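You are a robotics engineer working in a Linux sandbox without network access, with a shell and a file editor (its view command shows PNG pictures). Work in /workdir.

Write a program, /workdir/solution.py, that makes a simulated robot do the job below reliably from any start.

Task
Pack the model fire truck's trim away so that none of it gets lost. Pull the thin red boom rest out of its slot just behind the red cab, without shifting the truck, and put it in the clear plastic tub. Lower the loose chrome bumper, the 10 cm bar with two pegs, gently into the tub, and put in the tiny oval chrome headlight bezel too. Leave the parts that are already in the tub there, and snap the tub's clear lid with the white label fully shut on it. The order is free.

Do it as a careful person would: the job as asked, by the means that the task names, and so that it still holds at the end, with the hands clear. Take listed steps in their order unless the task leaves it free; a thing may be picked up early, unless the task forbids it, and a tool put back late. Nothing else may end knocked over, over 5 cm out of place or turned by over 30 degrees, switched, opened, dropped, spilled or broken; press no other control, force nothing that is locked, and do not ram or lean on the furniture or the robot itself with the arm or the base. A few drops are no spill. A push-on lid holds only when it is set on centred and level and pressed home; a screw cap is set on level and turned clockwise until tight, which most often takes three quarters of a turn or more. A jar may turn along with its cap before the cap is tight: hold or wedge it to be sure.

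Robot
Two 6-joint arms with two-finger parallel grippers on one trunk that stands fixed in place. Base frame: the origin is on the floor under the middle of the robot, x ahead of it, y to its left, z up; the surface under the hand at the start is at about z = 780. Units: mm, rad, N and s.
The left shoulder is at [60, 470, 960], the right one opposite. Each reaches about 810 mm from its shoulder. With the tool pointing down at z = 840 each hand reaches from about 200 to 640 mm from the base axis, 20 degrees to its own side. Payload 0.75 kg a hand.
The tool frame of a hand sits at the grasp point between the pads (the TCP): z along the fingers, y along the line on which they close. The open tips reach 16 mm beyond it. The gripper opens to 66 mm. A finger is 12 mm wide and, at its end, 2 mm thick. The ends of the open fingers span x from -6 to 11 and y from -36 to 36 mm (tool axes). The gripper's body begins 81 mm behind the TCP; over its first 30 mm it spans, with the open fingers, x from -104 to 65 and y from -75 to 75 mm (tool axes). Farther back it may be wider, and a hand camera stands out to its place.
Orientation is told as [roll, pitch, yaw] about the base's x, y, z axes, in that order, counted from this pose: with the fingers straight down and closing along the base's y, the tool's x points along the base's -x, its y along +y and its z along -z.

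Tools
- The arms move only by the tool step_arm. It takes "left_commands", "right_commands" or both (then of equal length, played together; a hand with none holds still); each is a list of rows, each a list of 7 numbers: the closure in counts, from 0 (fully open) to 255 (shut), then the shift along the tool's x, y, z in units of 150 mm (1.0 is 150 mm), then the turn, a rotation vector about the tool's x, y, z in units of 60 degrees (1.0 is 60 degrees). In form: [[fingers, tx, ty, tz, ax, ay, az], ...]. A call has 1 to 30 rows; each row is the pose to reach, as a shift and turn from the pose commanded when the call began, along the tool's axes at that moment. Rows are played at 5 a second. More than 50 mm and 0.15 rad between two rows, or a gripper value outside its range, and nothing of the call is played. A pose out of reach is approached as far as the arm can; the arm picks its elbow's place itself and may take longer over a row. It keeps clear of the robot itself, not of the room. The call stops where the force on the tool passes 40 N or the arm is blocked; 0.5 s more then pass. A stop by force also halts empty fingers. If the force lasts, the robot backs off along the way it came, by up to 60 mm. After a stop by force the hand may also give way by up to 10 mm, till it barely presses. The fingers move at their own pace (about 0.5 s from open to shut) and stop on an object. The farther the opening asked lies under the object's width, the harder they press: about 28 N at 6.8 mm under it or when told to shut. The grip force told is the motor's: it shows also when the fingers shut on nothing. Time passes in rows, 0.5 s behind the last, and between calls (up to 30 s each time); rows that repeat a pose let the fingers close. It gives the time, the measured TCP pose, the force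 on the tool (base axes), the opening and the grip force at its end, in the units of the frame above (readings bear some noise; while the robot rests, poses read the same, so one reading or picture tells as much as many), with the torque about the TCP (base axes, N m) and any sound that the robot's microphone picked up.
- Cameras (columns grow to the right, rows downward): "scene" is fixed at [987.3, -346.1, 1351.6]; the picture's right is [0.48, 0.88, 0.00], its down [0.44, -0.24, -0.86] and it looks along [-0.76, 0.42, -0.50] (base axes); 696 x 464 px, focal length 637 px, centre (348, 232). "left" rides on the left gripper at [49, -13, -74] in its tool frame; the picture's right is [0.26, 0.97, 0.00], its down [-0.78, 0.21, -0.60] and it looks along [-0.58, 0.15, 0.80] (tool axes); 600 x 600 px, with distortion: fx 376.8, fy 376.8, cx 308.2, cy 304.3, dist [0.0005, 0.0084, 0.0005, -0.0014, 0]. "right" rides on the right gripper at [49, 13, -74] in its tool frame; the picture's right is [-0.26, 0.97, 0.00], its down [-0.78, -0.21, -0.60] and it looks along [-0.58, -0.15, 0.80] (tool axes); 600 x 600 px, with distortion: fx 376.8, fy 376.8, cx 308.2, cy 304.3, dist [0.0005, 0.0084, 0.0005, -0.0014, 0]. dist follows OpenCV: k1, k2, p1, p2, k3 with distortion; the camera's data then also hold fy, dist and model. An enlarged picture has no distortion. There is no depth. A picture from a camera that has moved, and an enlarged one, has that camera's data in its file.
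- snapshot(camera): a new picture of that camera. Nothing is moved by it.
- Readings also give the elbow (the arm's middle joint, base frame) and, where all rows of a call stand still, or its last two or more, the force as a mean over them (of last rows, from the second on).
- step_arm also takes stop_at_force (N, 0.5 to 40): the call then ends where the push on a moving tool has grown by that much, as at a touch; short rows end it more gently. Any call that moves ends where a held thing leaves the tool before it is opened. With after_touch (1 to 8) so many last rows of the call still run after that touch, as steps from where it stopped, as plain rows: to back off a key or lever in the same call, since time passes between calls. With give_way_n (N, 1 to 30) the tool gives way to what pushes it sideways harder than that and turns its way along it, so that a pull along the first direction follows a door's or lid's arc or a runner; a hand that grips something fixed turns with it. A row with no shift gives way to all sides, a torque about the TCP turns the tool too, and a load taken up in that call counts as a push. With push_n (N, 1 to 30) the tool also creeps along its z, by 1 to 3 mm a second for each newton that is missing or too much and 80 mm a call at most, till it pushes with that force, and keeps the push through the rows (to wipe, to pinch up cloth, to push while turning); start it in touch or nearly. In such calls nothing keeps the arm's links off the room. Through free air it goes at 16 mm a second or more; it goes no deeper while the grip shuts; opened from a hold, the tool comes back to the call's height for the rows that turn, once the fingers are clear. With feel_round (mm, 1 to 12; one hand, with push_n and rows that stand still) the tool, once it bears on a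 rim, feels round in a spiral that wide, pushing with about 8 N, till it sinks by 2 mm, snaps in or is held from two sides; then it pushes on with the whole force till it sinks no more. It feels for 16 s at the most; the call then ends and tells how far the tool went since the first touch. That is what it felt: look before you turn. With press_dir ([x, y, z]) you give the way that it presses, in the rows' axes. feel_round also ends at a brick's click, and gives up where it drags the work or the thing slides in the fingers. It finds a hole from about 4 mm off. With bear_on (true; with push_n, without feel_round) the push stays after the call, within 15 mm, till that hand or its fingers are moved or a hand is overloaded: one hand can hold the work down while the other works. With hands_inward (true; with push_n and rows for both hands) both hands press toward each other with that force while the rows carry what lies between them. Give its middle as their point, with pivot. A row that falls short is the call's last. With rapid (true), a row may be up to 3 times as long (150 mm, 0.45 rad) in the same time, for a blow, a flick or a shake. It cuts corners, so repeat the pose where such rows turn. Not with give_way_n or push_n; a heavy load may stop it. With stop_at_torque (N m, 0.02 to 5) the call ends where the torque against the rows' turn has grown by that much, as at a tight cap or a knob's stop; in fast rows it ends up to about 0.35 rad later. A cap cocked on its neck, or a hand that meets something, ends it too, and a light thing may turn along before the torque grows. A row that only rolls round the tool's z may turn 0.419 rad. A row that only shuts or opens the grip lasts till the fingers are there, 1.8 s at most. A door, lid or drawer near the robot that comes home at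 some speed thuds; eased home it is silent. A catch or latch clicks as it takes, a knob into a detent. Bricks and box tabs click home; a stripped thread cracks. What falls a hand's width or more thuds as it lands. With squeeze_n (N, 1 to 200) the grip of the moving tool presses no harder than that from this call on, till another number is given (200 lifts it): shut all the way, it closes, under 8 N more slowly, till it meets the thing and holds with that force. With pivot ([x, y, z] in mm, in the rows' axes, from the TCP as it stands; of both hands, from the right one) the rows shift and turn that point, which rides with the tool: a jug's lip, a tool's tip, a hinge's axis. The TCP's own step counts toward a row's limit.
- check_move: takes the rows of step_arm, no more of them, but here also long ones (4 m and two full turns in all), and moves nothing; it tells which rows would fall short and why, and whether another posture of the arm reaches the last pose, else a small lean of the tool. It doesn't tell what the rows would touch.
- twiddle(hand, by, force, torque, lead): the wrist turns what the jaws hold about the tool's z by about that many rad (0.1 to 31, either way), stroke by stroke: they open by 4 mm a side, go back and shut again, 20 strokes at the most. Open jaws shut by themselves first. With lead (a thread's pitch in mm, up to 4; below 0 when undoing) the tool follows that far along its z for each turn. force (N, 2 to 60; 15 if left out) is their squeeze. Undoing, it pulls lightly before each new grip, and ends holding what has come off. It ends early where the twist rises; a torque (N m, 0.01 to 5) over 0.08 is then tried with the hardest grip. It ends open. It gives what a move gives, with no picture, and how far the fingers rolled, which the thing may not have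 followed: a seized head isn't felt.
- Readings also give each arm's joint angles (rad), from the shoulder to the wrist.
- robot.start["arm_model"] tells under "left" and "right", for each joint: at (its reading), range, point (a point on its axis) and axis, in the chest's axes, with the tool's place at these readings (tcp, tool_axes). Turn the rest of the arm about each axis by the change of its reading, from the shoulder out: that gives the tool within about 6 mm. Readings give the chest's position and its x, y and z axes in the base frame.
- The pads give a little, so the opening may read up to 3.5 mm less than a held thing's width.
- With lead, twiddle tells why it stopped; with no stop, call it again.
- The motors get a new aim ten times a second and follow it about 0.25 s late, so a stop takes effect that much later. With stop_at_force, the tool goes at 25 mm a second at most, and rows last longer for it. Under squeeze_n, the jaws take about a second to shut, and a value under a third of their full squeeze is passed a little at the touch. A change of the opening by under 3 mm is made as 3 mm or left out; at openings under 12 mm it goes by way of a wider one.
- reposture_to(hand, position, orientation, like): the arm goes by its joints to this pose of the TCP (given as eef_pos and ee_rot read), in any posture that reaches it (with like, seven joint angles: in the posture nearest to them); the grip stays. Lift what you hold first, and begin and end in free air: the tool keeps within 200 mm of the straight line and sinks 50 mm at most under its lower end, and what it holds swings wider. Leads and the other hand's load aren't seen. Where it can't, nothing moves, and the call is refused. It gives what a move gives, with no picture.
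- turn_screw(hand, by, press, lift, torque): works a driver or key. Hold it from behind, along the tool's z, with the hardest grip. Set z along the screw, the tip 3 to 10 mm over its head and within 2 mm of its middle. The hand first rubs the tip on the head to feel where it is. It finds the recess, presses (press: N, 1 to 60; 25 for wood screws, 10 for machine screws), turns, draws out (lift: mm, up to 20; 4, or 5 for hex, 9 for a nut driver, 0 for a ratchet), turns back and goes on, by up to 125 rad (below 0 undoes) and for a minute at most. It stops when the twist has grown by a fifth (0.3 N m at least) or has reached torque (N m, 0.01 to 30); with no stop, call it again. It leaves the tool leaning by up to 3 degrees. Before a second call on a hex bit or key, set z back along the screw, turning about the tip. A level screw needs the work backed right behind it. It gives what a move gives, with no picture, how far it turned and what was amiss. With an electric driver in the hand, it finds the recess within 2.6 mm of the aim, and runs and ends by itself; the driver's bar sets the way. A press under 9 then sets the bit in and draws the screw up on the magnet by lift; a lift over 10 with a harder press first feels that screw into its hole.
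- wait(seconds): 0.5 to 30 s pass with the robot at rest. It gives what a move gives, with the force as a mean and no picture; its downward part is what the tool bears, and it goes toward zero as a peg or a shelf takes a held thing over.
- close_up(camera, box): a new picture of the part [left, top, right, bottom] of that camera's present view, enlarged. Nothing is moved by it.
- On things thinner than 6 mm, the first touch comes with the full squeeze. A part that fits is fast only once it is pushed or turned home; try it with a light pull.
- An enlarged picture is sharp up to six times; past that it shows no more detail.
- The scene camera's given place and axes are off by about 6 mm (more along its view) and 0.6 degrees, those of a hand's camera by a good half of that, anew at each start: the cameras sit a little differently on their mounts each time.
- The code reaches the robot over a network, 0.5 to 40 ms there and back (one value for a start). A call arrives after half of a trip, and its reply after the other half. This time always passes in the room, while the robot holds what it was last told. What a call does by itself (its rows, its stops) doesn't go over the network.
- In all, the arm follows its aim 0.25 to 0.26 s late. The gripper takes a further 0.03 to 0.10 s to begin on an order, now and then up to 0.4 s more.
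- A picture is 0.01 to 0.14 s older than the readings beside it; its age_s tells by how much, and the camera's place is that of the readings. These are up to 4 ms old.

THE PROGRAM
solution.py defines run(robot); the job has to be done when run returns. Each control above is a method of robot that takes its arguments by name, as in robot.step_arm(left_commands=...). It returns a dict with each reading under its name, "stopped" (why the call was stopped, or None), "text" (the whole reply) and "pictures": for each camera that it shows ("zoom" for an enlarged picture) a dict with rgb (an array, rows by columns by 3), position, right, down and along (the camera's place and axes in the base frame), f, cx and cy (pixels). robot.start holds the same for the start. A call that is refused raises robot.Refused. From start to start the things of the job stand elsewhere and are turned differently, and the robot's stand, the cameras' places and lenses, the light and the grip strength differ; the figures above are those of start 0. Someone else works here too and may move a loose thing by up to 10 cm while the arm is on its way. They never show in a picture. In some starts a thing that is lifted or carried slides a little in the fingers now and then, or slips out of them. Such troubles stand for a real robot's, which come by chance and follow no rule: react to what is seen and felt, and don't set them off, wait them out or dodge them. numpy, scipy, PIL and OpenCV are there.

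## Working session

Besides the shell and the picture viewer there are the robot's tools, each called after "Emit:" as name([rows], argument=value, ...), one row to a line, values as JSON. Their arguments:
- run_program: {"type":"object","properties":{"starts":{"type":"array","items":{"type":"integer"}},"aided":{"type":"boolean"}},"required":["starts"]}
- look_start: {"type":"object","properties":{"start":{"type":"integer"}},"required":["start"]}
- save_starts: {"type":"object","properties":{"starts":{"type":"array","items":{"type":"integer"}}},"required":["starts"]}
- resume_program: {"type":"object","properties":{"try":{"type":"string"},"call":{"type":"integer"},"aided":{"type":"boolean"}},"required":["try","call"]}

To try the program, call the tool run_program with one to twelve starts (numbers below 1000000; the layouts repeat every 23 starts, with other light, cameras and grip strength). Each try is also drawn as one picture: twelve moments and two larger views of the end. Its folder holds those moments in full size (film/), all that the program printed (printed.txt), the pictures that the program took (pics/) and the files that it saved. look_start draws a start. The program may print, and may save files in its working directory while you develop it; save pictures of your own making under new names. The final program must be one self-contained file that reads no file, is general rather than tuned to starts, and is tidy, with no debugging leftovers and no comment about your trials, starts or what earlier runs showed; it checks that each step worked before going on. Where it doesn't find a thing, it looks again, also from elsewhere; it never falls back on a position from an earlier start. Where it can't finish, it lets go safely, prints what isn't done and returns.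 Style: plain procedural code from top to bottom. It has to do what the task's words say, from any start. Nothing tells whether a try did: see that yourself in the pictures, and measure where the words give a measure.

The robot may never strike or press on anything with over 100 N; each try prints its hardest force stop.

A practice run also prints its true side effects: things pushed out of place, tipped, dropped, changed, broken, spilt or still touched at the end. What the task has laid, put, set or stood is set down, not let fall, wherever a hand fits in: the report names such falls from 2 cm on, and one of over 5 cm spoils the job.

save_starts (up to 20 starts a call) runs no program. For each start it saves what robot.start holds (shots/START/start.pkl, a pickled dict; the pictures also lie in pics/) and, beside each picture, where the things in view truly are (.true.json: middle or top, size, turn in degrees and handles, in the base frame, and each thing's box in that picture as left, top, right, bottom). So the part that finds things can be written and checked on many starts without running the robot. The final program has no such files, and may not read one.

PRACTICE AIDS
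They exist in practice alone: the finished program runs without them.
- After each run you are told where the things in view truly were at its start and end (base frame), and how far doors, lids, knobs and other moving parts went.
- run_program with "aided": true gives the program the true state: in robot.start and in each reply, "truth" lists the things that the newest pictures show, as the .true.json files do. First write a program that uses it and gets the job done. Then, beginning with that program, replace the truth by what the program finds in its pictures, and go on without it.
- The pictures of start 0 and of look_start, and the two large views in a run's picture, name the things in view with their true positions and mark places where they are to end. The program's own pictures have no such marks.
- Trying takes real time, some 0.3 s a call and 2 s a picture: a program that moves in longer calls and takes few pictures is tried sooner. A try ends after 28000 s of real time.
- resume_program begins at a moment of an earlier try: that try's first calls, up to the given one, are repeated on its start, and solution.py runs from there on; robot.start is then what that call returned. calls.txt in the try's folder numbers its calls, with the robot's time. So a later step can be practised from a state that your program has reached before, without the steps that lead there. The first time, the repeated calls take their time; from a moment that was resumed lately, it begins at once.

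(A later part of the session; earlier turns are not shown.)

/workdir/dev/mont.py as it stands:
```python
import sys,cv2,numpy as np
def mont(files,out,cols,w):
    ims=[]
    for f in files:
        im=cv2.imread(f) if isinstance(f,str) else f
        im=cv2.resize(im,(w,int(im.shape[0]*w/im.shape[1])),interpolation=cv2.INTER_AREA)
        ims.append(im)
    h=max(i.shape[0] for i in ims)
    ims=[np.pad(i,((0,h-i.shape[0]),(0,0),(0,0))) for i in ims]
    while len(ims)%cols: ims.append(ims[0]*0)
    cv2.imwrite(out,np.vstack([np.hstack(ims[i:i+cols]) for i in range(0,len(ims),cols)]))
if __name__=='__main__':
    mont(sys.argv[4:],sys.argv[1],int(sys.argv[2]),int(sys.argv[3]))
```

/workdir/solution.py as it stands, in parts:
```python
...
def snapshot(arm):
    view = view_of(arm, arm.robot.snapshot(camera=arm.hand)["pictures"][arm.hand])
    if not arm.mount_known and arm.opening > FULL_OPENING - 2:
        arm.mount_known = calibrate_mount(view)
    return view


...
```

Emit:
run_program(starts=[5012,5013,5014,5015,5016,5017,5018,5019,5020,5021,5022,5023], aided=false)

```text
start 5012: the program ran to its end; ended at 446 s after 237 calls; force stops 0; side effects: none; picture: runs/072_start5012/film.png
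truly, at the start (base frame, mm): boom rest middle [638.0, 103.0, 854.0], turned -89.0 degrees; parts tub middle [405.0, 85.0, 805.0], turned 6.0 degrees; chrome bumper middle [426.0, 392.0, 792.0], turned 43.0 degrees; headlight bezel middle [343.0, 211.0, 782.0], turned -135.0 degrees; tub lid middle [380.0, -100.0, 783.0], turned -90.0 degrees; magnifier head middle [652.0, 318.0, 1254.0], turned to -0.0 degrees (shut -15.0, open 60.0); model extinguisher middle [392.0, 42.0, 785.0], turned 2.0 degrees; model extinguisher middle [414.0, 43.0, 785.0], turned 12.0 degrees; truck cab middle [637.0, 178.0, 841.0], turned -89.0 degrees; roof beacon middle [383.0, 100.0, 786.0], turned 2.0 degrees; roof beacon middle [416.0, 101.0, 786.0], turned 2.0 degrees; front left wheel middle [595.0, 154.0, 804.0], turned to -0.0 degrees (shut 0.0, open 360.0); rear left wheel middle [608.0, -125.0, 804.0], turned to -0.0 degrees (shut 0.0, open 360.0); model fire truck middle [640.0, 1.0, 824.0], turned -89.0 degrees; clothes peg leg middle [521.0, 640.0, 790.0], turned to -0.0 degrees (shut 0.0, open 14.0); clothes peg middle [520.0, 635.0, 784.0], turned -95.0 degrees
truly, at the end (base frame, mm): boom rest middle [434.0, 74.0, 783.0], turned 173.0 degrees; parts tub middle [398.0, 86.0, 805.0], turned 6.0 degrees; chrome bumper middle [388.0, 140.0, 794.0], turned 110.0 degrees; headlight bezel middle [380.0, 75.0, 783.0], turned -85.0 degrees; wax tin middle [555.0, -430.0, 787.0], turned -90.0 degrees; clothes peg leg middle [521.0, 640.0, 790.0], turned to -0.0 degrees (shut 0.0, open 14.0); dusting brush middle [507.0, -634.0, 785.0], turned -89.0 degrees; clothes peg middle [520.0, 635.0, 784.0], turned -95.0 degrees; cement brush middle [545.0, -611.0, 783.0], turned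 -92.0 degrees; wide paint brush middle [580.0, -612.0, 784.0], turned -86.0 degrees; clothes peg leg middle [579.0, 640.0, 790.0], turned to -0.0 degrees (shut 0.0, open 14.0); clothes peg middle [580.0, 635.0, 784.0], turned -79.0 degrees; fine paint brush middle [612.0, -611.0, 783.0], turned -89.0 degrees; mixing cup middle [670.0, -520.0, 801.0], turned -90.0 degrees; magnifier head middle [652.0, 318.0, 1254.0], turned to -0.0 degrees (shut -15.0, open 60.0); tub lid middle [398.0, 86.0, 828.0], turned -175.0 degrees
truly, parts that move: magnifier head turns from -15 (shut) to 60 (open) degrees: -0 at the start, -0 to -0 on the way, -0 at the end; front left wheel turns from 0 (shut) to 360 (open) degrees: -0 at the start, -5.3 to 1.1 on the way, -4.3 at the end; rear left wheel turns from 0 (shut) to 360 (open) degrees: -0 at the start, -5.5 to -0 on the way, -5.5 at the end; clothes peg leg turns from 0 (shut) to 14 (open) degrees: -0 at the start, -0 to -0 on the way, -0 at the end; clothes peg leg turns from 0 (shut) to 14 (open) degrees: -0 at the start, -0 to -0 on the way, -0 at the end; clothes peg leg turns from 0 (shut) to 14 (open) degrees: -0 at the start, -0 to -0 on the way, -0 at the end; clothes peg leg turns from 0 (shut) to 14 (open) degrees: -0 at the start, -0 to -0 on the way, -0 at the end
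The trim is in the tub and the lid is shut.

start 5013: the program ran to its end; ended at 413 s after 218 calls; force stops 0; side effects: none; picture: runs/072_start5013/film.png
truly, at the start (base frame, mm): boom rest middle [638.0, 53.0, 854.0], turned -89.0 degrees; parts tub middle [393.0, 28.0, 805.0], turned -101.0 degrees; chrome bumper middle [443.0, 263.0, 792.0], turned 13.0 degrees; headlight bezel middle [364.0, 278.0, 782.0], turned 102.0 degrees; tub lid middle [380.0, -150.0, 783.0], turned -90.0 degrees; model extinguisher middle [350.0, 31.0, 785.0], turned -95.0 degrees; roof beacon middle [405.0, 13.0, 786.0], turned -105.0 degrees; model extinguisher middle [356.0, 52.0, 785.0], turned -105.0 degrees; roof beacon middle [413.0, 44.0, 786.0], turned -105.0 degrees; rear left wheel middle [608.0, -175.0, 804.0], turned to -0.0 degrees (shut 0.0, open 360.0); model fire truck middle [640.0, -49.0, 824.0], turned -89.0 degrees; front left wheel middle [595.0, 104.0, 804.0], turned to -0.0 degrees (shut 0.0, open 360.0); truck cab middle [637.0, 128.0, 841.0], turned -89.0 degrees; magnifier head middle [652.0, 268.0, 1254.0], turned to -0.0 degrees (shut -15.0, open 60.0)
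truly, at the end (base frame, mm): boom rest middle [371.0, -1.0, 783.0], turned -130.0 degrees; parts tub middle [393.0, 30.0, 805.0], turned -101.0 degrees; chrome bumper middle [433.0, 25.0, 794.0], turned -160.0 degrees; headlight bezel middle [389.0, 53.0, 783.0], turned 169.0 degrees; clothes peg leg middle [521.0, 590.0, 790.0], turned to -0.0 degrees (shut 0.0, open 14.0); clothes peg middle [520.0, 585.0, 784.0], turned -95.0 degrees; wax tin middle [555.0, -480.0, 787.0], turned -90.0 degrees; clothes peg leg middle [550.0, 590.0, 790.0], turned to -0.0 degrees (shut 0.0, open 14.0); cement brush middle [545.0, -661.0, 783.0], turned -92.0 degrees; dusting brush middle [507.0, -684.0, 785.0], turned -89.0 degrees; wide paint brush middle [580.0, -662.0, 784.0], turned -86.0 degrees; fine paint brush middle [612.0, -661.0, 783.0], turned -89.0 degrees; mixing cup middle [670.0, -570.0, 801.0], turned -90.0 degrees; magnifier head middle [652.0, 268.0, 1254.0], turned to -0.0 degrees (shut -15.0, open 60.0)
truly, parts that move: rear left wheel turns from 0 (shut) to 360 (open) degrees: -0 at the start, -1.9 to -0 on the way, -1.9 at the end; front left wheel turns from 0 (shut) to 360 (open) degrees: -0 at the start, -1.9 to 5.1 on the way, -1.9 at the end; magnifier head turns from -15 (shut) to 60 (open) degrees: -0 at the start, -0 to -0 on the way, -0 at the end; clothes peg leg turns from 0 (shut) to 14 (open) degrees: -0 at the start, -0 to -0 on the way, -0 at the end; clothes peg leg turns from 0 (shut) to 14 (open) degrees: -0 at the start, -0 to -0 on the way, -0 at the end; clothes peg leg turns from 0 (shut) to 14 (open) degrees: -0 at the start, -0 to -0 on the way, -0 at the end; clothes peg leg turns from 0 (shut) to 14 (open) degrees: -0 at the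 start, -0 to -0 on the way, -0 at the end
The trim is in the tub and the lid is shut.

start 5014: the program ran to its end; ended at 386 s after 211 calls; force stops 0; side effects: none; picture: runs/072_start5014/film.png
truly, at the start (base frame, mm): boom rest middle [638.0, 54.0, 854.0], turned -89.0 degrees; parts tub middle [414.0, 41.0, 805.0], turned -124.0 degrees; chrome bumper middle [376.0, 179.0, 792.0], turned -89.0 degrees; headlight bezel middle [433.0, 264.0, 782.0], turned -26.0 degrees; tub lid middle [380.0, -150.0, 783.0], turned -90.0 degrees; roof beacon middle [419.0, 23.0, 786.0], turned -128.0 degrees; model extinguisher middle [376.0, 61.0, 785.0], turned -118.0 degrees; model extinguisher middle [389.0, 78.0, 785.0], turned -128.0 degrees; roof beacon middle [439.0, 48.0, 786.0], turned -128.0 degrees; truck cab middle [637.0, 128.0, 841.0], turned -89.0 degrees; magnifier head middle [651.0, 268.0, 1254.0], turned to -0.0 degrees (shut -15.0, open 60.0); rear left wheel middle [608.0, -175.0, 804.0], turned to -0.0 degrees (shut 0.0, open 360.0); model fire truck middle [640.0, -49.0, 824.0], turned -89.0 degrees; clothes peg leg middle [520.0, 590.0, 790.0], turned to -0.0 degrees (shut 0.0, open 14.0); mirror head middle [752.0, 130.0, 785.0], turned -90.0 degrees; clothes peg middle [520.0, 585.0, 784.0], turned -95.0 degrees
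truly, at the end (base frame, mm): boom rest middle [371.0, 33.0, 783.0], turned -118.0 degrees; parts tub middle [411.0, 45.0, 805.0], turned -124.0 degrees; chrome bumper middle [444.0, 24.0, 794.0], turned 177.0 degrees; headlight bezel middle [415.0, 68.0, 783.0], turned -34.0 degrees; clothes peg leg middle [520.0, 590.0, 790.0], turned to -0.0 degrees (shut 0.0, open 14.0); clothes peg middle [520.0, 585.0, 784.0], turned -95.0 degrees; wax tin middle [555.0, -480.0, 787.0], turned -90.0 degrees; clothes peg leg middle [550.0, 590.0, 790.0], turned to -0.0 degrees (shut 0.0, open 14.0); clothes peg middle [550.0, 585.0, 784.0], turned -87.0 degrees; clothes peg leg middle [579.0, 590.0, 790.0], turned to -0.0 degrees (shut 0.0, open 14.0); clothes peg middle [580.0, 585.0, 784.0], turned -79.0 degrees; cement brush middle [545.0, -661.0, 783.0], turned -92.0 degrees; dusting brush middle [507.0, -684.0, 785.0], turned -89.0 degrees; wide paint brush middle [580.0, -662.0, 784.0], turned -86.0 degrees; fine paint brush middle [612.0, -661.0, 783.0], turned -89.0 degrees; mixing cup middle [670.0, -570.0, 801.0], turned -90.0 degrees
truly, parts that move: magnifier head turns from -15 (shut) to 60 (open) degrees: -0 at the start, -0 to -0 on the way, -0 at the end; rear left wheel turns from 0 (shut) to 360 (open) degrees: -0 at the start, -5.6 to -0 on the way, -5.6 at the end; clothes peg leg turns from 0 (shut) to 14 (open) degrees: -0 at the start, -0 to -0 on the way, -0 at the end; clothes peg leg turns from 0 (shut) to 14 (open) degrees: -0 at the start, -0 to -0 on the way, -0 at the end; clothes peg leg turns from 0 (shut) to 14 (open) degrees: -0 at the start, -0 to -0 on the way, -0 at the end; front left wheel turns from 0 (shut) to 360 (open) degrees: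 -0 at the start, -5.6 to -0 on the way, -5.6 at the end; clothes peg leg turns from 0 (shut) to 14 (open) degrees: -0 at the start, -0 to -0 on the way, -0 at the end; front right wheel turns from 0 (shut) to 360 (open) degrees: -0 at the start, -5.6 to -0 on the way, -5.6 at the end
The trim is in the tub and the lid is shut.

start 5015: the program ran to its end; ended at 443 s after 247 calls; force stops 0; side effects: none; picture: runs/072_start5015/film.png
truly, at the start (base frame, mm): boom rest middle [638.0, 53.0, 854.0], turned -89.0 degrees; parts tub middle [378.0, 47.0, 805.0], turned 162.0 degrees; chrome bumper middle [458.0, 224.0, 792.0], turned 156.0 degrees; headlight bezel middle [248.0, 230.0, 782.0], turned -175.0 degrees; model extinguisher middle [386.0, 89.0, 785.0], turned 168.0 degrees; model extinguisher middle [407.0, 81.0, 785.0], turned 158.0 degrees; tub lid middle [380.0, -150.0, 783.0], turned -90.0 degrees; roof beacon middle [362.0, 37.0, 786.0], turned 158.0 degrees; roof beacon middle [392.0, 25.0, 786.0], turned 158.0 degrees; front left wheel middle [595.0, 104.0, 804.0], turned to -0.0 degrees (shut 0.0, open 360.0); truck cab middle [637.0, 128.0, 841.0], turned -89.0 degrees; rear left wheel middle [608.0, -175.0, 804.0], turned to -0.0 degrees (shut 0.0, open 360.0); model fire truck middle [640.0, -49.0, 824.0], turned -89.0 degrees
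truly, at the end (base frame, mm): boom rest middle [349.0, 77.0, 783.0], turned -6.0 degrees; parts tub middle [371.0, 50.0, 805.0], turned 163.0 degrees; chrome bumper middle [357.0, -4.0, 794.0], turned -107.0 degrees; headlight bezel middle [393.0, 54.0, 783.0], turned 73.0 degrees; wax tin middle [555.0, -480.0, 787.0], turned -90.0 degrees; cement brush middle [545.0, -661.0, 783.0], turned -92.0 degrees; dusting brush middle [507.0, -684.0, 785.0], turned -89.0 degrees; wide paint brush middle [580.0, -662.0, 784.0], turned -86.0 degrees; fine paint brush middle [612.0, -661.0, 783.0], turned -89.0 degrees; mixing cup middle [670.0, -570.0, 801.0], turned -90.0 degrees; model extinguisher middle [381.0, 91.0, 785.0], turned 169.0 degrees
truly, parts that move: front left wheel turns from 0 (shut) to 360 (open) degrees: -0 at the start, -1.1 to 2.4 on the way, -1.1 at the end; rear left wheel turns from 0 (shut) to 360 (open) degrees: -0 at the start, -1.1 to -0 on the way, -1.1 at the end; clothes peg leg turns from 0 (shut) to 14 (open) degrees: -0 at the start, -0 to -0 on the way, -0 at the end; clothes peg leg turns from 0 (shut) to 14 (open) degrees: -0 at the start, -0 to -0 on the way, -0 at the end; clothes peg leg turns from 0 (shut) to 14 (open) degrees: -0 at the start, -0 to -0 on the way, -0 at the end; rear right wheel turns from 0 (shut) to 360 (open) degrees: -0 at the start, -1.1 to -0 on the way, -1.1 at the end; front right wheel turns from 0 (shut) to 360 (open) degrees: -0 at the start, -1.1 to 2.4 on the way, -1.1 at the end; clothes peg leg turns from 0 (shut) to 14 (open) degrees: -0 at the start, -0 to -0 on the way, -0 at the end
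The trim is in the tub and the lid is shut.

start 5016: the program ran to its end; ended at 483 s after 270 calls; force stops 1, the hardest at 40 N; side effects: none; picture: runs/072_start5016/film.png
truly, at the start (base frame, mm): boom rest middle [638.0, 54.0, 854.0], turned -89.0 degrees; parts tub middle [405.0, 39.0, 805.0], turned -171.0 degrees; chrome bumper middle [348.0, 219.0, 792.0], turned 177.0 degrees; headlight bezel middle [295.0, 220.0, 782.0], turned 55.0 degrees; tub lid middle [380.0, -150.0, 783.0], turned -90.0 degrees; roof beacon middle [395.0, 23.0, 786.0], turned -175.0 degrees; roof beacon middle [427.0, 25.0, 786.0], turned -175.0 degrees; model extinguisher middle [393.0, 80.0, 785.0], turned -165.0 degrees; model extinguisher middle [416.0, 83.0, 785.0], turned -175.0 degrees; rear left wheel middle [608.0, -175.0, 804.0], turned to -0.0 degrees (shut 0.0, open 360.0); model fire truck middle [640.0, -49.0, 824.0], turned -89.0 degrees; front left wheel middle [595.0, 104.0, 804.0], turned to -0.0 degrees (shut 0.0, open 360.0); truck cab middle [637.0, 128.0, 841.0], turned -89.0 degrees; rear right wheel middle [677.0, -173.0, 804.0], turned to -0.0 degrees (shut 0.0, open 360.0)
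truly, at the end (base frame, mm): boom rest middle [360.0, 59.0, 783.0], turned 167.0 degrees; parts tub middle [396.0, 43.0, 805.0], turned -171.0 degrees; chrome bumper middle [403.0, 6.0, 794.0], turned 128.0 degrees; headlight bezel middle [416.0, 55.0, 783.0], turned 99.0 degrees; wax tin middle [555.0, -480.0, 787.0], turned -90.0 degrees; cement brush middle [545.0, -661.0, 783.0], turned -92.0 degrees; dusting brush middle [507.0, -684.0, 785.0], turned -89.0 degrees; wide paint brush middle [580.0, -662.0, 784.0], turned -86.0 degrees; fine paint brush middle [612.0, -661.0, 783.0], turned -89.0 degrees; mixing cup middle [670.0, -570.0, 801.0], turned -90.0 degrees
truly, parts that move: rear left wheel turns from 0 (shut) to 360 (open) degrees: -0 at the start, -5.6 to -0 on the way, -5.6 at the end; front left wheel turns from 0 (shut) to 360 (open) degrees: -0 at the start, -5.6 to -0 on the way, -5.6 at the end; rear right wheel turns from 0 (shut) to 360 (open) degrees: -0 at the start, -5.6 to -0 on the way, -5.6 at the end; clothes peg leg turns from 0 (shut) to 14 (open) degrees: -0 at the start, -0 to -0 on the way, -0 at the end; clothes peg leg turns from 0 (shut) to 14 (open) degrees: -0 at the start, -0 to -0 on the way, -0 at the end; clothes peg leg turns from 0 (shut) to 14 (open) degrees: -0 at the start, -0 to -0 on the way, -0 at the end; front right wheel turns from 0 (shut) to 360 (open) degrees: -0 at the start, -5.6 to -0 on the way, -5.6 at the end; clothes peg leg turns from 0 (shut) to 14 (open) degrees: -0 at the start, -0 to -0 on the way, -0 at the end
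The lid slipped out of the fingers.
The trim is in the tub and the lid is shut.

start 5017: the program ran to its end; ended at 409 s after 228 calls; force stops 0; side effects: none; picture: runs/072_start5017/film.png
truly, at the start (base frame, mm): boom rest middle [638.0, 53.0, 854.0], turned -89.0 degrees; parts tub middle [368.0, 36.0, 805.0], turned -80.0 degrees; chrome bumper middle [335.0, 272.0, 792.0], turned -18.0 degrees; headlight bezel middle [449.0, 150.0, 782.0], turned -24.0 degrees; model extinguisher middle [327.0, 23.0, 785.0], turned -74.0 degrees; model extinguisher middle [324.0, 45.0, 785.0], turned -84.0 degrees; roof beacon middle [385.0, 27.0, 786.0], turned -84.0 degrees; tub lid middle [380.0, -150.0, 783.0], turned -90.0 degrees; roof beacon middle [381.0, 59.0, 786.0], turned -84.0 degrees; truck cab middle [637.0, 128.0, 841.0], turned -89.0 degrees; front left wheel middle [595.0, 104.0, 804.0], turned to -0.0 degrees (shut 0.0, open 360.0); model fire truck middle [640.0, -49.0, 824.0], turned -89.0 degrees; rear left wheel middle [608.0, -175.0, 804.0], turned to -0.0 degrees (shut 0.0, open 360.0)
truly, at the end (base frame, mm): boom rest middle [361.0, 5.0, 783.0], turned -93.0 degrees; parts tub middle [366.0, 38.0, 805.0], turned -80.0 degrees; chrome bumper middle [425.0, 47.0, 794.0], turned 11.0 degrees; headlight bezel middle [356.0, 57.0, 783.0], turned 10.0 degrees; wax tin middle [555.0, -480.0, 787.0], turned -90.0 degrees; clothes peg leg middle [521.0, 590.0, 790.0], turned to -0.0 degrees (shut 0.0, open 14.0); clothes peg leg middle [550.0, 590.0, 790.0], turned to -0.0 degrees (shut 0.0, open 14.0); clothes peg middle [550.0, 585.0, 784.0], turned -87.0 degrees; clothes peg leg middle [579.0, 590.0, 790.0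], turned to -0.0 degrees (shut 0.0, open 14.0); clothes peg middle [580.0, 585.0, 784.0], turned -79.0 degrees; cement brush middle [545.0, -661.0, 783.0], turned -92.0 degrees; dusting brush middle [507.0, -684.0, 785.0], turned -89.0 degrees; wide paint brush middle [580.0, -662.0, 784.0], turned -86.0 degrees; fine paint brush middle [612.0, -661.0, 783.0], turned -89.0 degrees; mixing cup middle [670.0, -570.0, 801.0], turned -90.0 degrees
truly, parts that move: front left wheel turns from 0 (shut) to 360 (open) degrees: -0 at the start, -0 to 5.6 on the way, 1.7 at the end; rear left wheel turns from 0 (shut) to 360 (open) degrees: -0 at the start, -0 to 1.7 on the way, 1.7 at the end; clothes peg leg turns from 0 (shut) to 14 (open) degrees: -0 at the start, -0 to -0 on the way, -0 at the end; clothes peg leg turns from 0 (shut) to 14 (open) degrees: -0 at the start, -0 to -0 on the way, -0 at the end; clothes peg leg turns from 0 (shut) to 14 (open) degrees: -0 at the start, -0 to -0 on the way, -0 at the end; front right wheel turns from 0 (shut) to 360 (open) degrees: 1.7 at the start, 1.7 to 1.7 on the way, 1.7 at the end
The trim is in the tub and the lid is shut.

start 5018: the program ran to its end; ended at 397 s after 225 calls; force stops 0; side effects: none; picture: runs/072_start5018/film.png
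truly, at the start (base frame, mm): boom rest middle [638.0, 103.0, 854.0], turned -89.0 degrees; parts tub middle [380.0, 80.0, 805.0], turned -90.0 degrees; chrome bumper middle [388.0, 217.0, 792.0], turned 62.0 degrees; headlight bezel middle [264.0, 225.0, 782.0], turned -83.0 degrees; model extinguisher middle [337.0, 75.0, 785.0], turned -84.0 degrees; tub lid middle [380.0, -100.0, 783.0], turned -90.0 degrees; model extinguisher middle [339.0, 97.0, 785.0], turned -94.0 degrees; roof beacon middle [395.0, 68.0, 786.0], turned -94.0 degrees; roof beacon middle [397.0, 100.0, 786.0], turned -94.0 degrees; rear left wheel middle [608.0, -125.0, 804.0], turned to -0.0 degrees (shut 0.0, open 360.0); truck cab middle [637.0, 178.0, 841.0], turned -89.0 degrees; model fire truck middle [640.0, 1.0, 824.0], turned -89.0 degrees; front left wheel middle [595.0, 154.0, 804.0], turned to -0.0 degrees (shut 0.0, open 360.0)
truly, at the end (base frame, mm): boom rest middle [368.0, 46.0, 783.0], turned -113.0 degrees; parts tub middle [383.0, 80.0, 805.0], turned -90.0 degrees; chrome bumper middle [438.0, 83.0, 794.0], turned 14.0 degrees; headlight bezel middle [375.0, 97.0, 783.0], turned 180.0 degrees; wax tin middle [555.0, -430.0, 787.0], turned -90.0 degrees; dusting brush middle [507.0, -634.0, 785.0], turned -89.0 degrees; cement brush middle [545.0, -611.0, 783.0], turned -92.0 degrees; wide paint brush middle [580.0, -612.0, 784.0], turned -86.0 degrees; fine paint brush middle [612.0, -611.0, 783.0], turned -89.0 degrees; mixing cup middle [670.0, -520.0, 801.0], turned -90.0 degrees; tub lid middle [383.0, 80.0, 828.0], turned -90.0 degrees; mixing cup middle [695.0, -590.0, 801.0], turned -90.0 degrees; model extinguisher middle [341.0, 97.0, 785.0], turned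 -94.0 degrees; roof beacon middle [399.0, 100.0, 786.0], turned -95.0 degrees
truly, parts that move: rear left wheel turns from 0 (shut) to 360 (open) degrees: -0 at the start, -0 to 1.9 on the way, 1.9 at the end; front left wheel turns from 0 (shut) to 360 (open) degrees: -0 at the start, -0 to 2.4 on the way, 1.9 at the end; clothes peg leg turns from 0 (shut) to 14 (open) degrees: -0 at the start, -0 to -0 on the way, -0 at the end; clothes peg leg turns from 0 (shut) to 14 (open) degrees: -0 at the start, -0 to -0 on the way, -0 at the end; clothes peg leg turns from 0 (shut) to 14 (open) degrees: -0 at the start, -0 to -0 on the way, -0 at the end; front right wheel turns from 0 (shut) to 360 (open) degrees: -0 at the start, -0 to 1.9 on the way, 1.9 at the end; clothes peg leg turns from 0 (shut) to 14 (open) degrees: -0 at the start, -0 to -0 on the way, -0 at the end
The lid slipped out of the fingers.
The trim is in the tub and the lid is shut.

start 5019: the program ran to its end; ended at 391 s after 214 calls; force stops 0; side effects: none; picture: runs/072_start5019/film.png
truly, at the start (base frame, mm): boom rest middle [638.0, 53.0, 854.0], turned -89.0 degrees; parts tub middle [380.0, 30.0, 805.0], turned -90.0 degrees; chrome bumper middle [372.0, 248.0, 792.0], turned 58.0 degrees; headlight bezel middle [345.0, 115.0, 782.0], turned 84.0 degrees; tub lid middle [380.0, -150.0, 783.0], turned -90.0 degrees; model extinguisher middle [337.0, 25.0, 785.0], turned -84.0 degrees; roof beacon middle [395.0, 18.0, 786.0], turned -94.0 degrees; model extinguisher middle [339.0, 47.0, 785.0], turned -94.0 degrees; roof beacon middle [397.0, 50.0, 786.0], turned -94.0 degrees; rear left wheel middle [608.0, -175.0, 804.0], turned to -0.0 degrees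 (shut 0.0, open 360.0); model fire truck middle [640.0, -49.0, 824.0], turned -89.0 degrees; front left wheel middle [595.0, 104.0, 804.0], turned to -0.0 degrees (shut 0.0, open 360.0); magnifier head middle [652.0, 268.0, 1254.0], turned to -0.0 degrees (shut -15.0, open 60.0); truck cab middle [637.0, 128.0, 841.0], turned -89.0 degrees
truly, at the end (base frame, mm): boom rest middle [364.0, -2.0, 783.0], turned -112.0 degrees; parts tub middle [379.0, 30.0, 805.0], turned -90.0 degrees; chrome bumper middle [433.0, 33.0, 794.0], turned 16.0 degrees; headlight bezel middle [369.0, 50.0, 783.0], turned -180.0 degrees; wax tin middle [555.0, -480.0, 787.0], turned -90.0 degrees; cement brush middle [545.0, -661.0, 783.0], turned -92.0 degrees; dusting brush middle [507.0, -684.0, 785.0], turned -89.0 degrees; wide paint brush middle [580.0, -662.0, 784.0], turned -86.0 degrees; fine paint brush middle [612.0, -661.0, 783.0], turned -89.0 degrees; mixing cup middle [670.0, -570.0, 801.0], turned -90.0 degrees
truly, parts that move: rear left wheel turns from 0 (shut) to 360 (open) degrees: -0 at the start, -0 to 1 on the way, 1 at the end; front left wheel turns from 0 (shut) to 360 (open) degrees: -0 at the start, -0.3 to 4.8 on the way, 1 at the end; magnifier head turns from -15 (shut) to 60 (open) degrees: -0 at the start, -0 to -0 on the way, -0 at the end; clothes peg leg turns from 0 (shut) to 14 (open) degrees: -0 at the start, -0 to -0 on the way, -0 at the end; clothes peg leg turns from 0 (shut) to 14 (open) degrees: -0 at the start, -0 to -0 on the way, -0 at the end; clothes peg leg turns from 0 (shut) to 14 (open) degrees: -0 at the start, -0 to -0 on the way, -0 at the end
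The trim is in the tub and the lid is shut.

start 5020: the program ran to its end; ended at 432 s after 228 calls; force stops 0; side effects: none; picture: runs/072_start5020/film.png
truly, at the start (base frame, mm): boom rest middle [638.0, 53.0, 854.0], turned -89.0 degrees; parts tub middle [398.0, 48.0, 805.0], turned -42.0 degrees; chrome bumper middle [387.0, 283.0, 792.0], turned -16.0 degrees; headlight bezel middle [256.0, 284.0, 782.0], turned -63.0 degrees; model extinguisher middle [373.0, 13.0, 785.0], turned -36.0 degrees; model extinguisher middle [358.0, 29.0, 785.0], turned -46.0 degrees; tub lid middle [380.0, -150.0, 783.0], turned -90.0 degrees; roof beacon middle [417.0, 51.0, 786.0], turned -46.0 degrees; roof beacon middle [395.0, 74.0, 786.0], turned -46.0 degrees; magnifier head middle [652.0, 268.0, 1254.0], turned to -0.0 degrees (shut -15.0, open 60.0); truck cab middle [637.0, 128.0, 841.0], turned -89.0 degrees; front left wheel middle [595.0, 104.0, 804.0], turned to -0.0 degrees (shut 0.0, open 360.0); rear left wheel middle [608.0, -175.0, 804.0], turned to -0.0 degrees (shut 0.0, open 360.0); model fire truck middle [640.0, -49.0, 824.0], turned -89.0 degrees
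truly, at the end (base frame, mm): boom rest middle [405.0, 8.0, 783.0], turned 161.0 degrees; parts tub middle [396.0, 47.0, 805.0], turned -42.0 degrees; chrome bumper middle [423.0, 79.0, 794.0], turned -102.0 degrees; headlight bezel middle [374.0, 55.0, 783.0], turned 48.0 degrees; wax tin middle [555.0, -480.0, 787.0], turned -90.0 degrees; cement brush middle [545.0, -661.0, 783.0], turned -92.0 degrees; dusting brush middle [507.0, -684.0, 785.0], turned -89.0 degrees; wide paint brush middle [580.0, -662.0, 784.0], turned -86.0 degrees; fine paint brush middle [612.0, -661.0, 783.0], turned -89.0 degrees; mixing cup middle [670.0, -570.0, 801.0], turned -90.0 degrees; magnifier head middle [652.0, 268.0, 1254.0], turned to -0.0 degrees (shut -15.0, open 60.0)
truly, parts that move: magnifier head turns from -15 (shut) to 60 (open) degrees: -0 at the start, -0 to -0 on the way, -0 at the end; front left wheel turns from 0 (shut) to 360 (open) degrees: -0 at the start, -5.6 to 5.6 on the way, -5.6 at the end; rear left wheel turns from 0 (shut) to 360 (open) degrees: -0 at the start, -5.6 to -0 on the way, -5.6 at the end; clothes peg leg turns from 0 (shut) to 14 (open) degrees: -0 at the start, -0 to -0 on the way, -0 at the end; clothes peg leg turns from 0 (shut) to 14 (open) degrees: -0 at the start, -0 to -0 on the way, -0 at the end; clothes peg leg turns from 0 (shut) to 14 (open) degrees: -0 at the start, -0 to -0 on the way, -0 at the end; clothes peg leg turns from 0 (shut) to 14 (open) degrees: -0 at the start, -0 to -0 on the way, -0 at the end
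The trim is in the tub and the lid is shut.

start 5021: the program ran to its end; ended at 389 s after 211 calls; force stops 0; side effects: none; picture: runs/072_start5021/film.png
truly, at the start (base frame, mm): boom rest middle [638.0, 53.0, 854.0], turned -89.0 degrees; parts tub middle [408.0, 41.0, 805.0], turned 110.0 degrees; chrome bumper middle [348.0, 275.0, 792.0], turned 161.0 degrees; headlight bezel middle [422.0, 259.0, 782.0], turned -19.0 degrees; roof beacon middle [399.0, 16.0, 786.0], turned 106.0 degrees; tub lid middle [380.0, -150.0, 783.0], turned -90.0 degrees; roof beacon middle [390.0, 47.0, 786.0], turned 106.0 degrees; model extinguisher middle [453.0, 39.0, 785.0], turned 106.0 degrees; model extinguisher middle [446.0, 60.0, 785.0], turned 116.0 degrees; model fire truck middle [640.0, -49.0, 824.0], turned -89.0 degrees; rear left wheel middle [608.0, -175.0, 804.0], turned to -0.0 degrees (shut 0.0, open 360.0); magnifier head middle [652.0, 268.0, 1254.0], turned to -0.0 degrees (shut -15.0, open 60.0); truck cab middle [637.0, 128.0, 841.0], turned -89.0 degrees; front right wheel middle [679.0, 106.0, 804.0], turned to -0.0 degrees (shut 0.0, open 360.0)
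truly, at the end (base frame, mm): boom rest middle [408.0, 86.0, 783.0], turned -78.0 degrees; parts tub middle [406.0, 44.0, 805.0], turned 110.0 degrees; chrome bumper middle [353.0, 22.0, 794.0], turned -160.0 degrees; headlight bezel middle [422.0, 29.0, 783.0], turned -160.0 degrees; wax tin middle [555.0, -480.0, 787.0], turned -90.0 degrees; cement brush middle [545.0, -661.0, 783.0], turned -92.0 degrees; dusting brush middle [507.0, -684.0, 785.0], turned -89.0 degrees; wide paint brush middle [580.0, -662.0, 784.0], turned -86.0 degrees; fine paint brush middle [612.0, -661.0, 783.0], turned -89.0 degrees; mixing cup middle [670.0, -570.0, 801.0], turned -90.0 degrees; magnifier head middle [652.0, 268.0, 1254.0], turned to -0.0 degrees (shut -15.0, open 60.0)
truly, parts that move: rear left wheel turns from 0 (shut) to 360 (open) degrees: -0 at the start, -0 to 1.5 on the way, 1.5 at the end; magnifier head turns from -15 (shut) to 60 (open) degrees: -0 at the start, -0 to -0 on the way, -0 at the end; front right wheel turns from 0 (shut) to 360 (open) degrees: -0 at the start, -0.3 to 1.5 on the way, 1.5 at the end; clothes peg leg turns from 0 (shut) to 14 (open) degrees: -0 at the start, -0 to -0 on the way, -0 at the end; clothes peg leg turns from 0 (shut) to 14 (open) degrees: -0 at the start, -0 to -0 on the way, -0 at the end; clothes peg leg turns from 0 (shut) to 14 (open) degrees: -0 at the start, -0 to -0 on the way, -0 at the end; front left wheel turns from 0 (shut) to 360 (open) degrees: -0 at the start, -0.3 to 1.5 on the way, 1.5 at the end; clothes peg leg turns from 0 (shut) to 14 (open) degrees: -0 at the start, -0 to -0 on the way, -0 at the end
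The trim is in the tub and the lid is shut.

start 5022: the program ran to its end; ended at 432 s after 231 calls; force stops 0; side effects: none; picture: runs/072_start5022/film.png
truly, at the start (base frame, mm): boom rest middle [638.0, 53.0, 854.0], turned -89.0 degrees; parts tub middle [415.0, 28.0, 805.0], turned 94.0 degrees; chrome bumper middle [338.0, 299.0, 792.0], turned 32.0 degrees; headlight bezel middle [286.0, 122.0, 782.0], turned -151.0 degrees; tub lid middle [380.0, -150.0, 783.0], turned -90.0 degrees; roof beacon middle [400.0, 7.0, 786.0], turned 90.0 degrees; roof beacon middle [400.0, 39.0, 786.0], turned 90.0 degrees; model extinguisher middle [458.0, 14.0, 785.0], turned 90.0 degrees; model extinguisher middle [458.0, 36.0, 785.0], turned 100.0 degrees; truck cab middle [637.0, 128.0, 841.0], turned -89.0 degrees; front left wheel middle [595.0, 104.0, 804.0], turned to -0.0 degrees (shut 0.0, open 360.0); magnifier head middle [652.0, 268.0, 1254.0], turned to -0.0 degrees (shut -15.0, open 60.0); rear left wheel middle [608.0, -175.0, 804.0], turned to -0.0 degrees (shut 0.0, open 360.0); model fire truck middle [640.0, -49.0, 824.0], turned -89.0 degrees; clothes peg leg middle [521.0, 590.0, 790.0], turned to -0.0 degrees (shut 0.0, open 14.0); clothes peg middle [520.0, 585.0, 784.0], turned -95.0 degrees
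truly, at the end (base frame, mm): boom rest middle [426.0, 69.0, 783.0], turned -82.0 degrees; parts tub middle [411.0, 34.0, 805.0], turned 94.0 degrees; chrome bumper middle [353.0, 30.0, 794.0], turned -175.0 degrees; wax tin middle [555.0, -480.0, 787.0], turned -90.0 degrees; cement brush middle [545.0, -661.0, 783.0], turned -92.0 degrees; dusting brush middle [507.0, -684.0, 785.0], turned -89.0 degrees; wide paint brush middle [580.0, -662.0, 784.0], turned -86.0 degrees; fine paint brush middle [612.0, -661.0, 783.0], turned -89.0 degrees; mixing cup middle [670.0, -570.0, 801.0], turned -90.0 degrees
truly, parts that move: front left wheel turns from 0 (shut) to 360 (open) degrees: -0 at the start, -1.8 to -0 on the way, -1.8 at the end; magnifier head turns from -15 (shut) to 60 (open) degrees: -0 at the start, -0 to -0 on the way, -0 at the end; rear left wheel turns from 0 (shut) to 360 (open) degrees: -0 at the start, -1.8 to -0 on the way, -1.8 at the end; clothes peg leg turns from 0 (shut) to 14 (open) degrees: -0 at the start, -0 to -0 on the way, -0 at the end; clothes peg leg turns from 0 (shut) to 14 (open) degrees: -0 at the start, -0 to -0 on the way, -0 at the end; clothes peg leg turns from 0 (shut) to 14 (open) degrees: -0 at the start, -0 to -0 on the way, -0 at the end; clothes peg leg turns from 0 (shut) to 14 (open) degrees: -0 at the start, -0 to -0 on the way, -0 at the end
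The trim is in the tub and the lid is shut.

start 5023: the program ran to its end; ended at 417 s after 225 calls; force stops 0; side effects: none; picture: runs/072_start5023/film.png
truly, at the start (base frame, mm): boom rest middle [638.0, 53.0, 854.0], turned -89.0 degrees; parts tub middle [370.0, 44.0, 805.0], turned -105.0 degrees; chrome bumper middle [302.0, 252.0, 792.0], turned 27.0 degrees; headlight bezel middle [244.0, 168.0, 782.0], turned -113.0 degrees; tub lid middle [380.0, -150.0, 783.0], turned -90.0 degrees; roof beacon middle [381.0, 28.0, 786.0], turned -109.0 degrees; model extinguisher middle [328.0, 50.0, 785.0], turned -99.0 degrees; roof beacon middle [392.0, 59.0, 786.0], turned -109.0 degrees; model extinguisher middle [335.0, 71.0, 785.0], turned -109.0 degrees; truck cab middle [637.0, 128.0, 841.0], turned -89.0 degrees; magnifier head middle [652.0, 268.0, 1254.0], turned to -0.0 degrees (shut -15.0, open 60.0); rear left wheel middle [608.0, -175.0, 804.0], turned to -0.0 degrees (shut 0.0, open 360.0); model fire truck middle [640.0, -49.0, 824.0], turned -89.0 degrees; front left wheel middle [595.0, 104.0, 804.0], turned to -0.0 degrees (shut 0.0, open 360.0); clothes peg leg middle [521.0, 590.0, 790.0], turned to -0.0 degrees (shut 0.0, open 14.0); clothes peg middle [520.0, 585.0, 784.0], turned -95.0 degrees
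truly, at the end (base frame, mm): boom rest middle [340.0, 16.0, 783.0], turned -94.0 degrees; parts tub middle [370.0, 42.0, 805.0], turned -105.0 degrees; chrome bumper middle [424.0, 32.0, 794.0], turned 0.0 degrees; headlight bezel middle [368.0, 65.0, 783.0], turned -15.0 degrees; wax tin middle [555.0, -480.0, 787.0], turned -90.0 degrees; cement brush middle [545.0, -661.0, 783.0], turned -92.0 degrees; dusting brush middle [507.0, -684.0, 785.0], turned -89.0 degrees; wide paint brush middle [580.0, -662.0, 784.0], turned -86.0 degrees; fine paint brush middle [612.0, -661.0, 783.0], turned -89.0 degrees; mixing cup middle [670.0, -570.0, 801.0], turned -90.0 degrees
truly, parts that move: magnifier head turns from -15 (shut) to 60 (open) degrees: -0 at the start, -0 to -0 on the way, -0 at the end; rear left wheel turns from 0 (shut) to 360 (open) degrees: -0 at the start, -5.2 to -0 on the way, -5.2 at the end; front left wheel turns from 0 (shut) to 360 (open) degrees: -0 at the start, -5.6 to -0 on the way, -5.6 at the end; clothes peg leg turns from 0 (shut) to 14 (open) degrees: -0 at the start, -0 to -0 on the way, -0 at the end; clothes peg leg turns from 0 (shut) to 14 (open) degrees: -0 at the start, -0 to -0 on the way, -0 at the end; clothes peg leg turns from 0 (shut) to 14 (open) degrees: -0 at the start, -0 to -0 on the way, -0 at the end; clothes peg leg turns from 0 (shut) to 14 (open) degrees: -0 at the start, -0 to -0 on the way, -0 at the end
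The trim is in the tub and the lid is shut.
```

```bash
cd /workdir; for d in runs/072_start*; do echo -n "$d "; grep -E "snapshot|close_up" $d/calls.txt | tail -1 | tr '\n' ' '; ls $d/pics/*.png | tail -1; done; python3 dev/mont.py dev/o.png 4 380 $(for d in runs/072_start*; do ls $d/pics/*.png | tail -1; done)
```

```text
runs/072_start5012 235 440.8 s snapshot runs/072_start5012/pics/273_right.png
runs/072_start5013 216 407.7 s snapshot runs/072_start5013/pics/252_right.png
runs/072_start5014 209 381.1 s snapshot runs/072_start5014/pics/243_right.png
runs/072_start5015 245 437.8 s snapshot runs/072_start5015/pics/285_right.png
runs/072_start5016 268 477.3 s snapshot runs/072_start5016/pics/309_right.png
runs/072_start5017 226 403.5 s snapshot runs/072_start5017/pics/263_right.png
runs/072_start5018 223 391.9 s snapshot runs/072_start5018/pics/260_right.png
runs/072_start5019 212 385.4 s snapshot runs/072_start5019/pics/249_right.png
runs/072_start5020 226 426.7 s snapshot runs/072_start5020/pics/264_right.png
runs/072_start5021 209 383.8 s snapshot runs/072_start5021/pics/244_right.png
runs/072_start5022 229 426.8 s snapshot runs/072_start5022/pics/266_right.png
runs/072_start5023 223 411.8 s snapshot runs/072_start5023/pics/260_right.png
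```

View /workdir/dev/o.png

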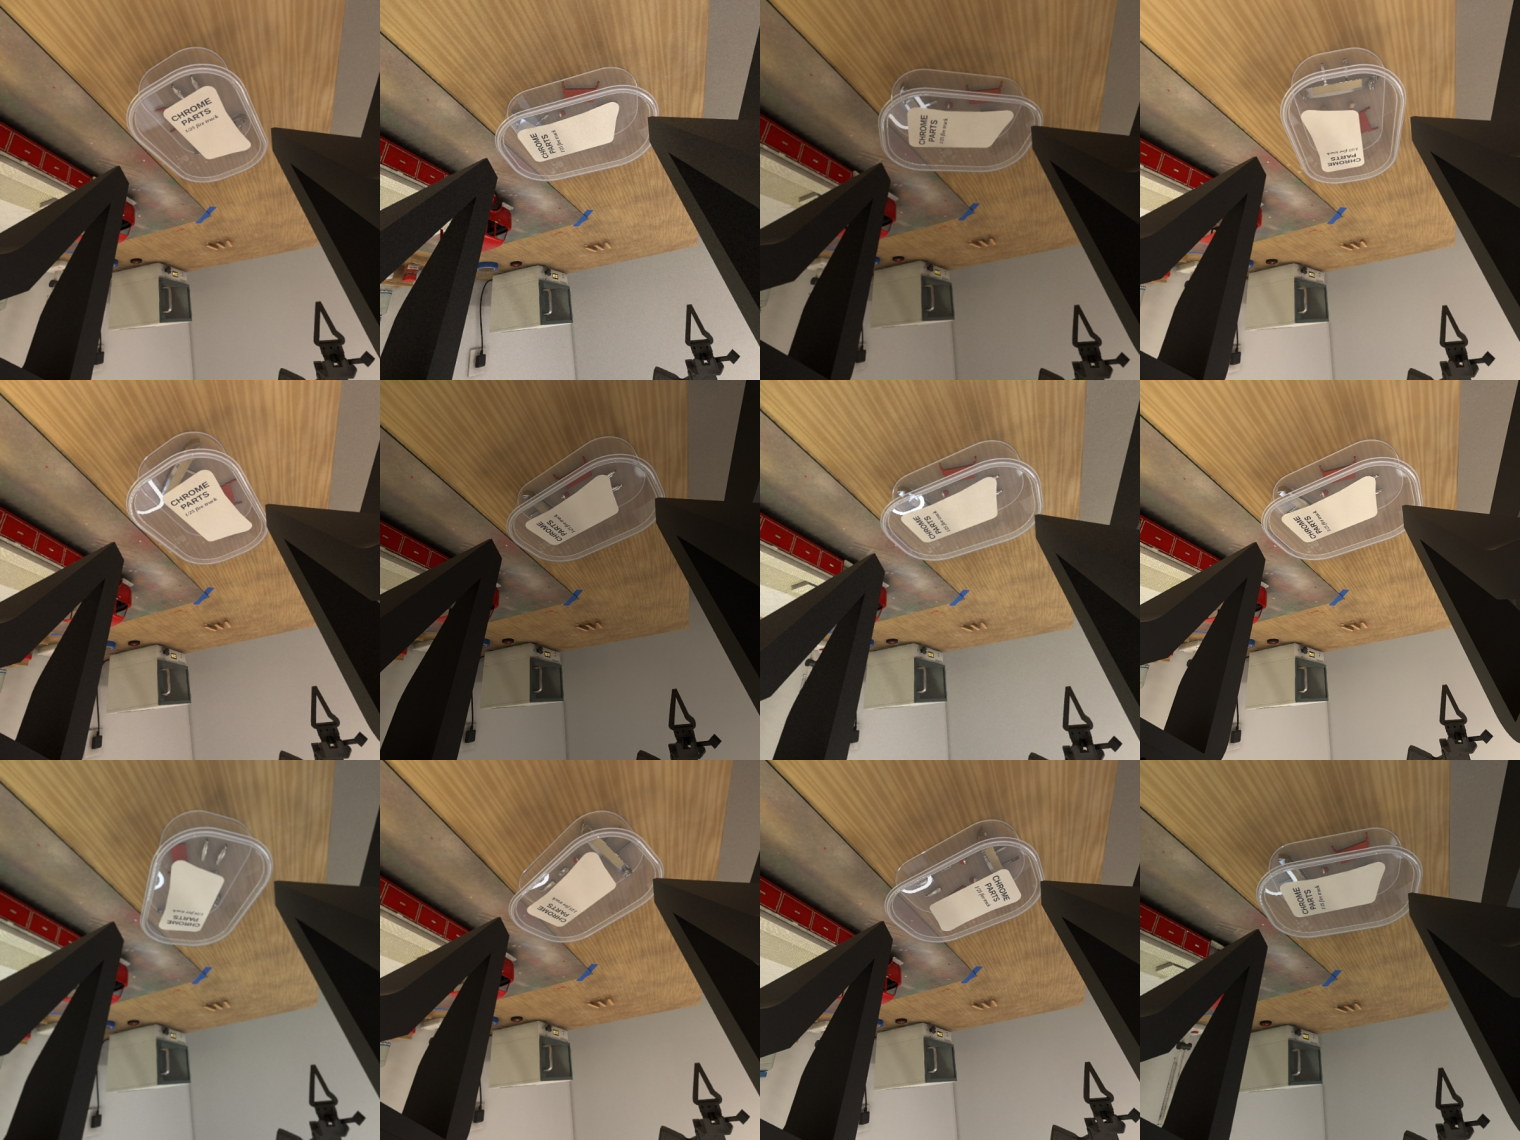

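```bash
cd /workdir; cat > dev/probe.py <<'E'
def run(robot):
    seen = {}
    for camera in ("right", "scene"):
        for t in robot.snapshot(camera=camera).get("truth", []):
            seen.setdefault(t["name"], t)
    for name in ("tub lid", "parts tub", "headlight bezel"):
        t = seen.get(name)
        print("PROBE", name, t and (t["centre"], t["yaw"], t["tilt"], t["foot_top_z"]))
E
cp dev/probe.py solution.py
```

```text
(no output)
```

Emit:
resume_program(try="072_start5022", call=229, aided=true)

```text
start 5022: the program ran to its end; ended at 427 s after 2 calls; force stops 0; side effects: none; picture: runs/073_start5022/film.png
truly, at the start (base frame, mm): boom rest middle [638.0, 53.0, 854.0], turned -89.0 degrees; parts tub middle [415.0, 28.0, 805.0], turned 94.0 degrees; chrome bumper middle [338.0, 299.0, 792.0], turned 32.0 degrees; headlight bezel middle [286.0, 122.0, 782.0], turned -151.0 degrees; tub lid middle [380.0, -150.0, 783.0], turned -90.0 degrees; roof beacon middle [400.0, 7.0, 786.0], turned 90.0 degrees; roof beacon middle [400.0, 39.0, 786.0], turned 90.0 degrees; model extinguisher middle [458.0, 14.0, 785.0], turned 90.0 degrees; model extinguisher middle [458.0, 36.0, 785.0], turned 100.0 degrees; truck cab middle [637.0, 128.0, 841.0], turned -89.0 degrees; front left wheel middle [595.0, 104.0, 804.0], turned to -0.0 degrees (shut 0.0, open 360.0); magnifier head middle [652.0, 268.0, 1254.0], turned to -0.0 degrees (shut -15.0, open 60.0); rear left wheel middle [608.0, -175.0, 804.0], turned to -0.0 degrees (shut 0.0, open 360.0); model fire truck middle [640.0, -49.0, 824.0], turned -89.0 degrees; clothes peg leg middle [521.0, 590.0, 790.0], turned to -0.0 degrees (shut 0.0, open 14.0); clothes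 peg middle [520.0, 585.0, 784.0], turned -95.0 degrees
truly, at the end (base frame, mm): boom rest middle [426.0, 69.0, 783.0], turned -82.0 degrees; parts tub middle [411.0, 34.0, 805.0], turned 94.0 degrees; chrome bumper middle [353.0, 30.0, 794.0], turned -175.0 degrees; headlight bezel middle [421.0, 10.0, 783.0], turned 5.0 degrees; tub lid middle [411.0, 34.0, 828.0], turned 94.0 degrees; roof beacon middle [396.0, 11.0, 786.0], turned 89.0 degrees; model extinguisher middle [454.0, 18.0, 785.0], turned 90.0 degrees; roof beacon middle [396.0, 46.0, 786.0], turned 92.0 degrees; model extinguisher middle [454.0, 40.0, 785.0], turned 100.0 degrees; rear left wheel middle [608.0, -174.0, 804.0], turned to -1.8 degrees (shut 0.0, open 360.0); model fire truck middle [640.0, -49.0, 824.0], turned -89.0 degrees; clothes peg leg middle [521.0, 590.0, 790.0], turned to -0.0 degrees (shut 0.0, open 14.0); clothes peg middle [520.0, 585.0, 784.0], turned -95.0 degrees; clothes peg leg middle [550.0, 590.0, 790.0], turned to -0.0 degrees (shut 0.0, open 14.0); clothes peg middle [550.0, 585.0, 784.0], turned -87.0 degrees; front left wheel middle [595.0, 105.0, 804.0], turned to -1.8 degrees (shut 0.0, open 360.0)
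truly, parts that move: front left wheel turns from 0 (shut) to 360 (open) degrees: -0 at the start, -1.8 to -0 on the way, -1.8 at the end; magnifier head turns from -15 (shut) to 60 (open) degrees: -0 at the start, -0 to -0 on the way, -0 at the end; rear left wheel turns from 0 (shut) to 360 (open) degrees: -0 at the start, -1.8 to -0 on the way, -1.8 at the end; clothes peg leg turns from 0 (shut) to 14 (open) degrees: -0 at the start, -0 to -0 on the way, -0 at the end; clothes peg leg turns from 0 (shut) to 14 (open) degrees: -0 at the start, -0 to -0 on the way, -0 at the end; clothes peg leg turns from 0 (shut) to 14 (open) degrees: -0 at the start, -0 to -0 on the way, -0 at the end
PROBE tub lid ([411.0, 34.0, 828.0], 94.0, 0, [824.0, 831.0])
PROBE parts tub ([411.0, 34.0, 805.0], 94.0, 0, [780.0, 830.0])
PROBE headlight bezel ([421.0, 10.0, 783.0], 5.0, 0, [781.0, 786.0])
```

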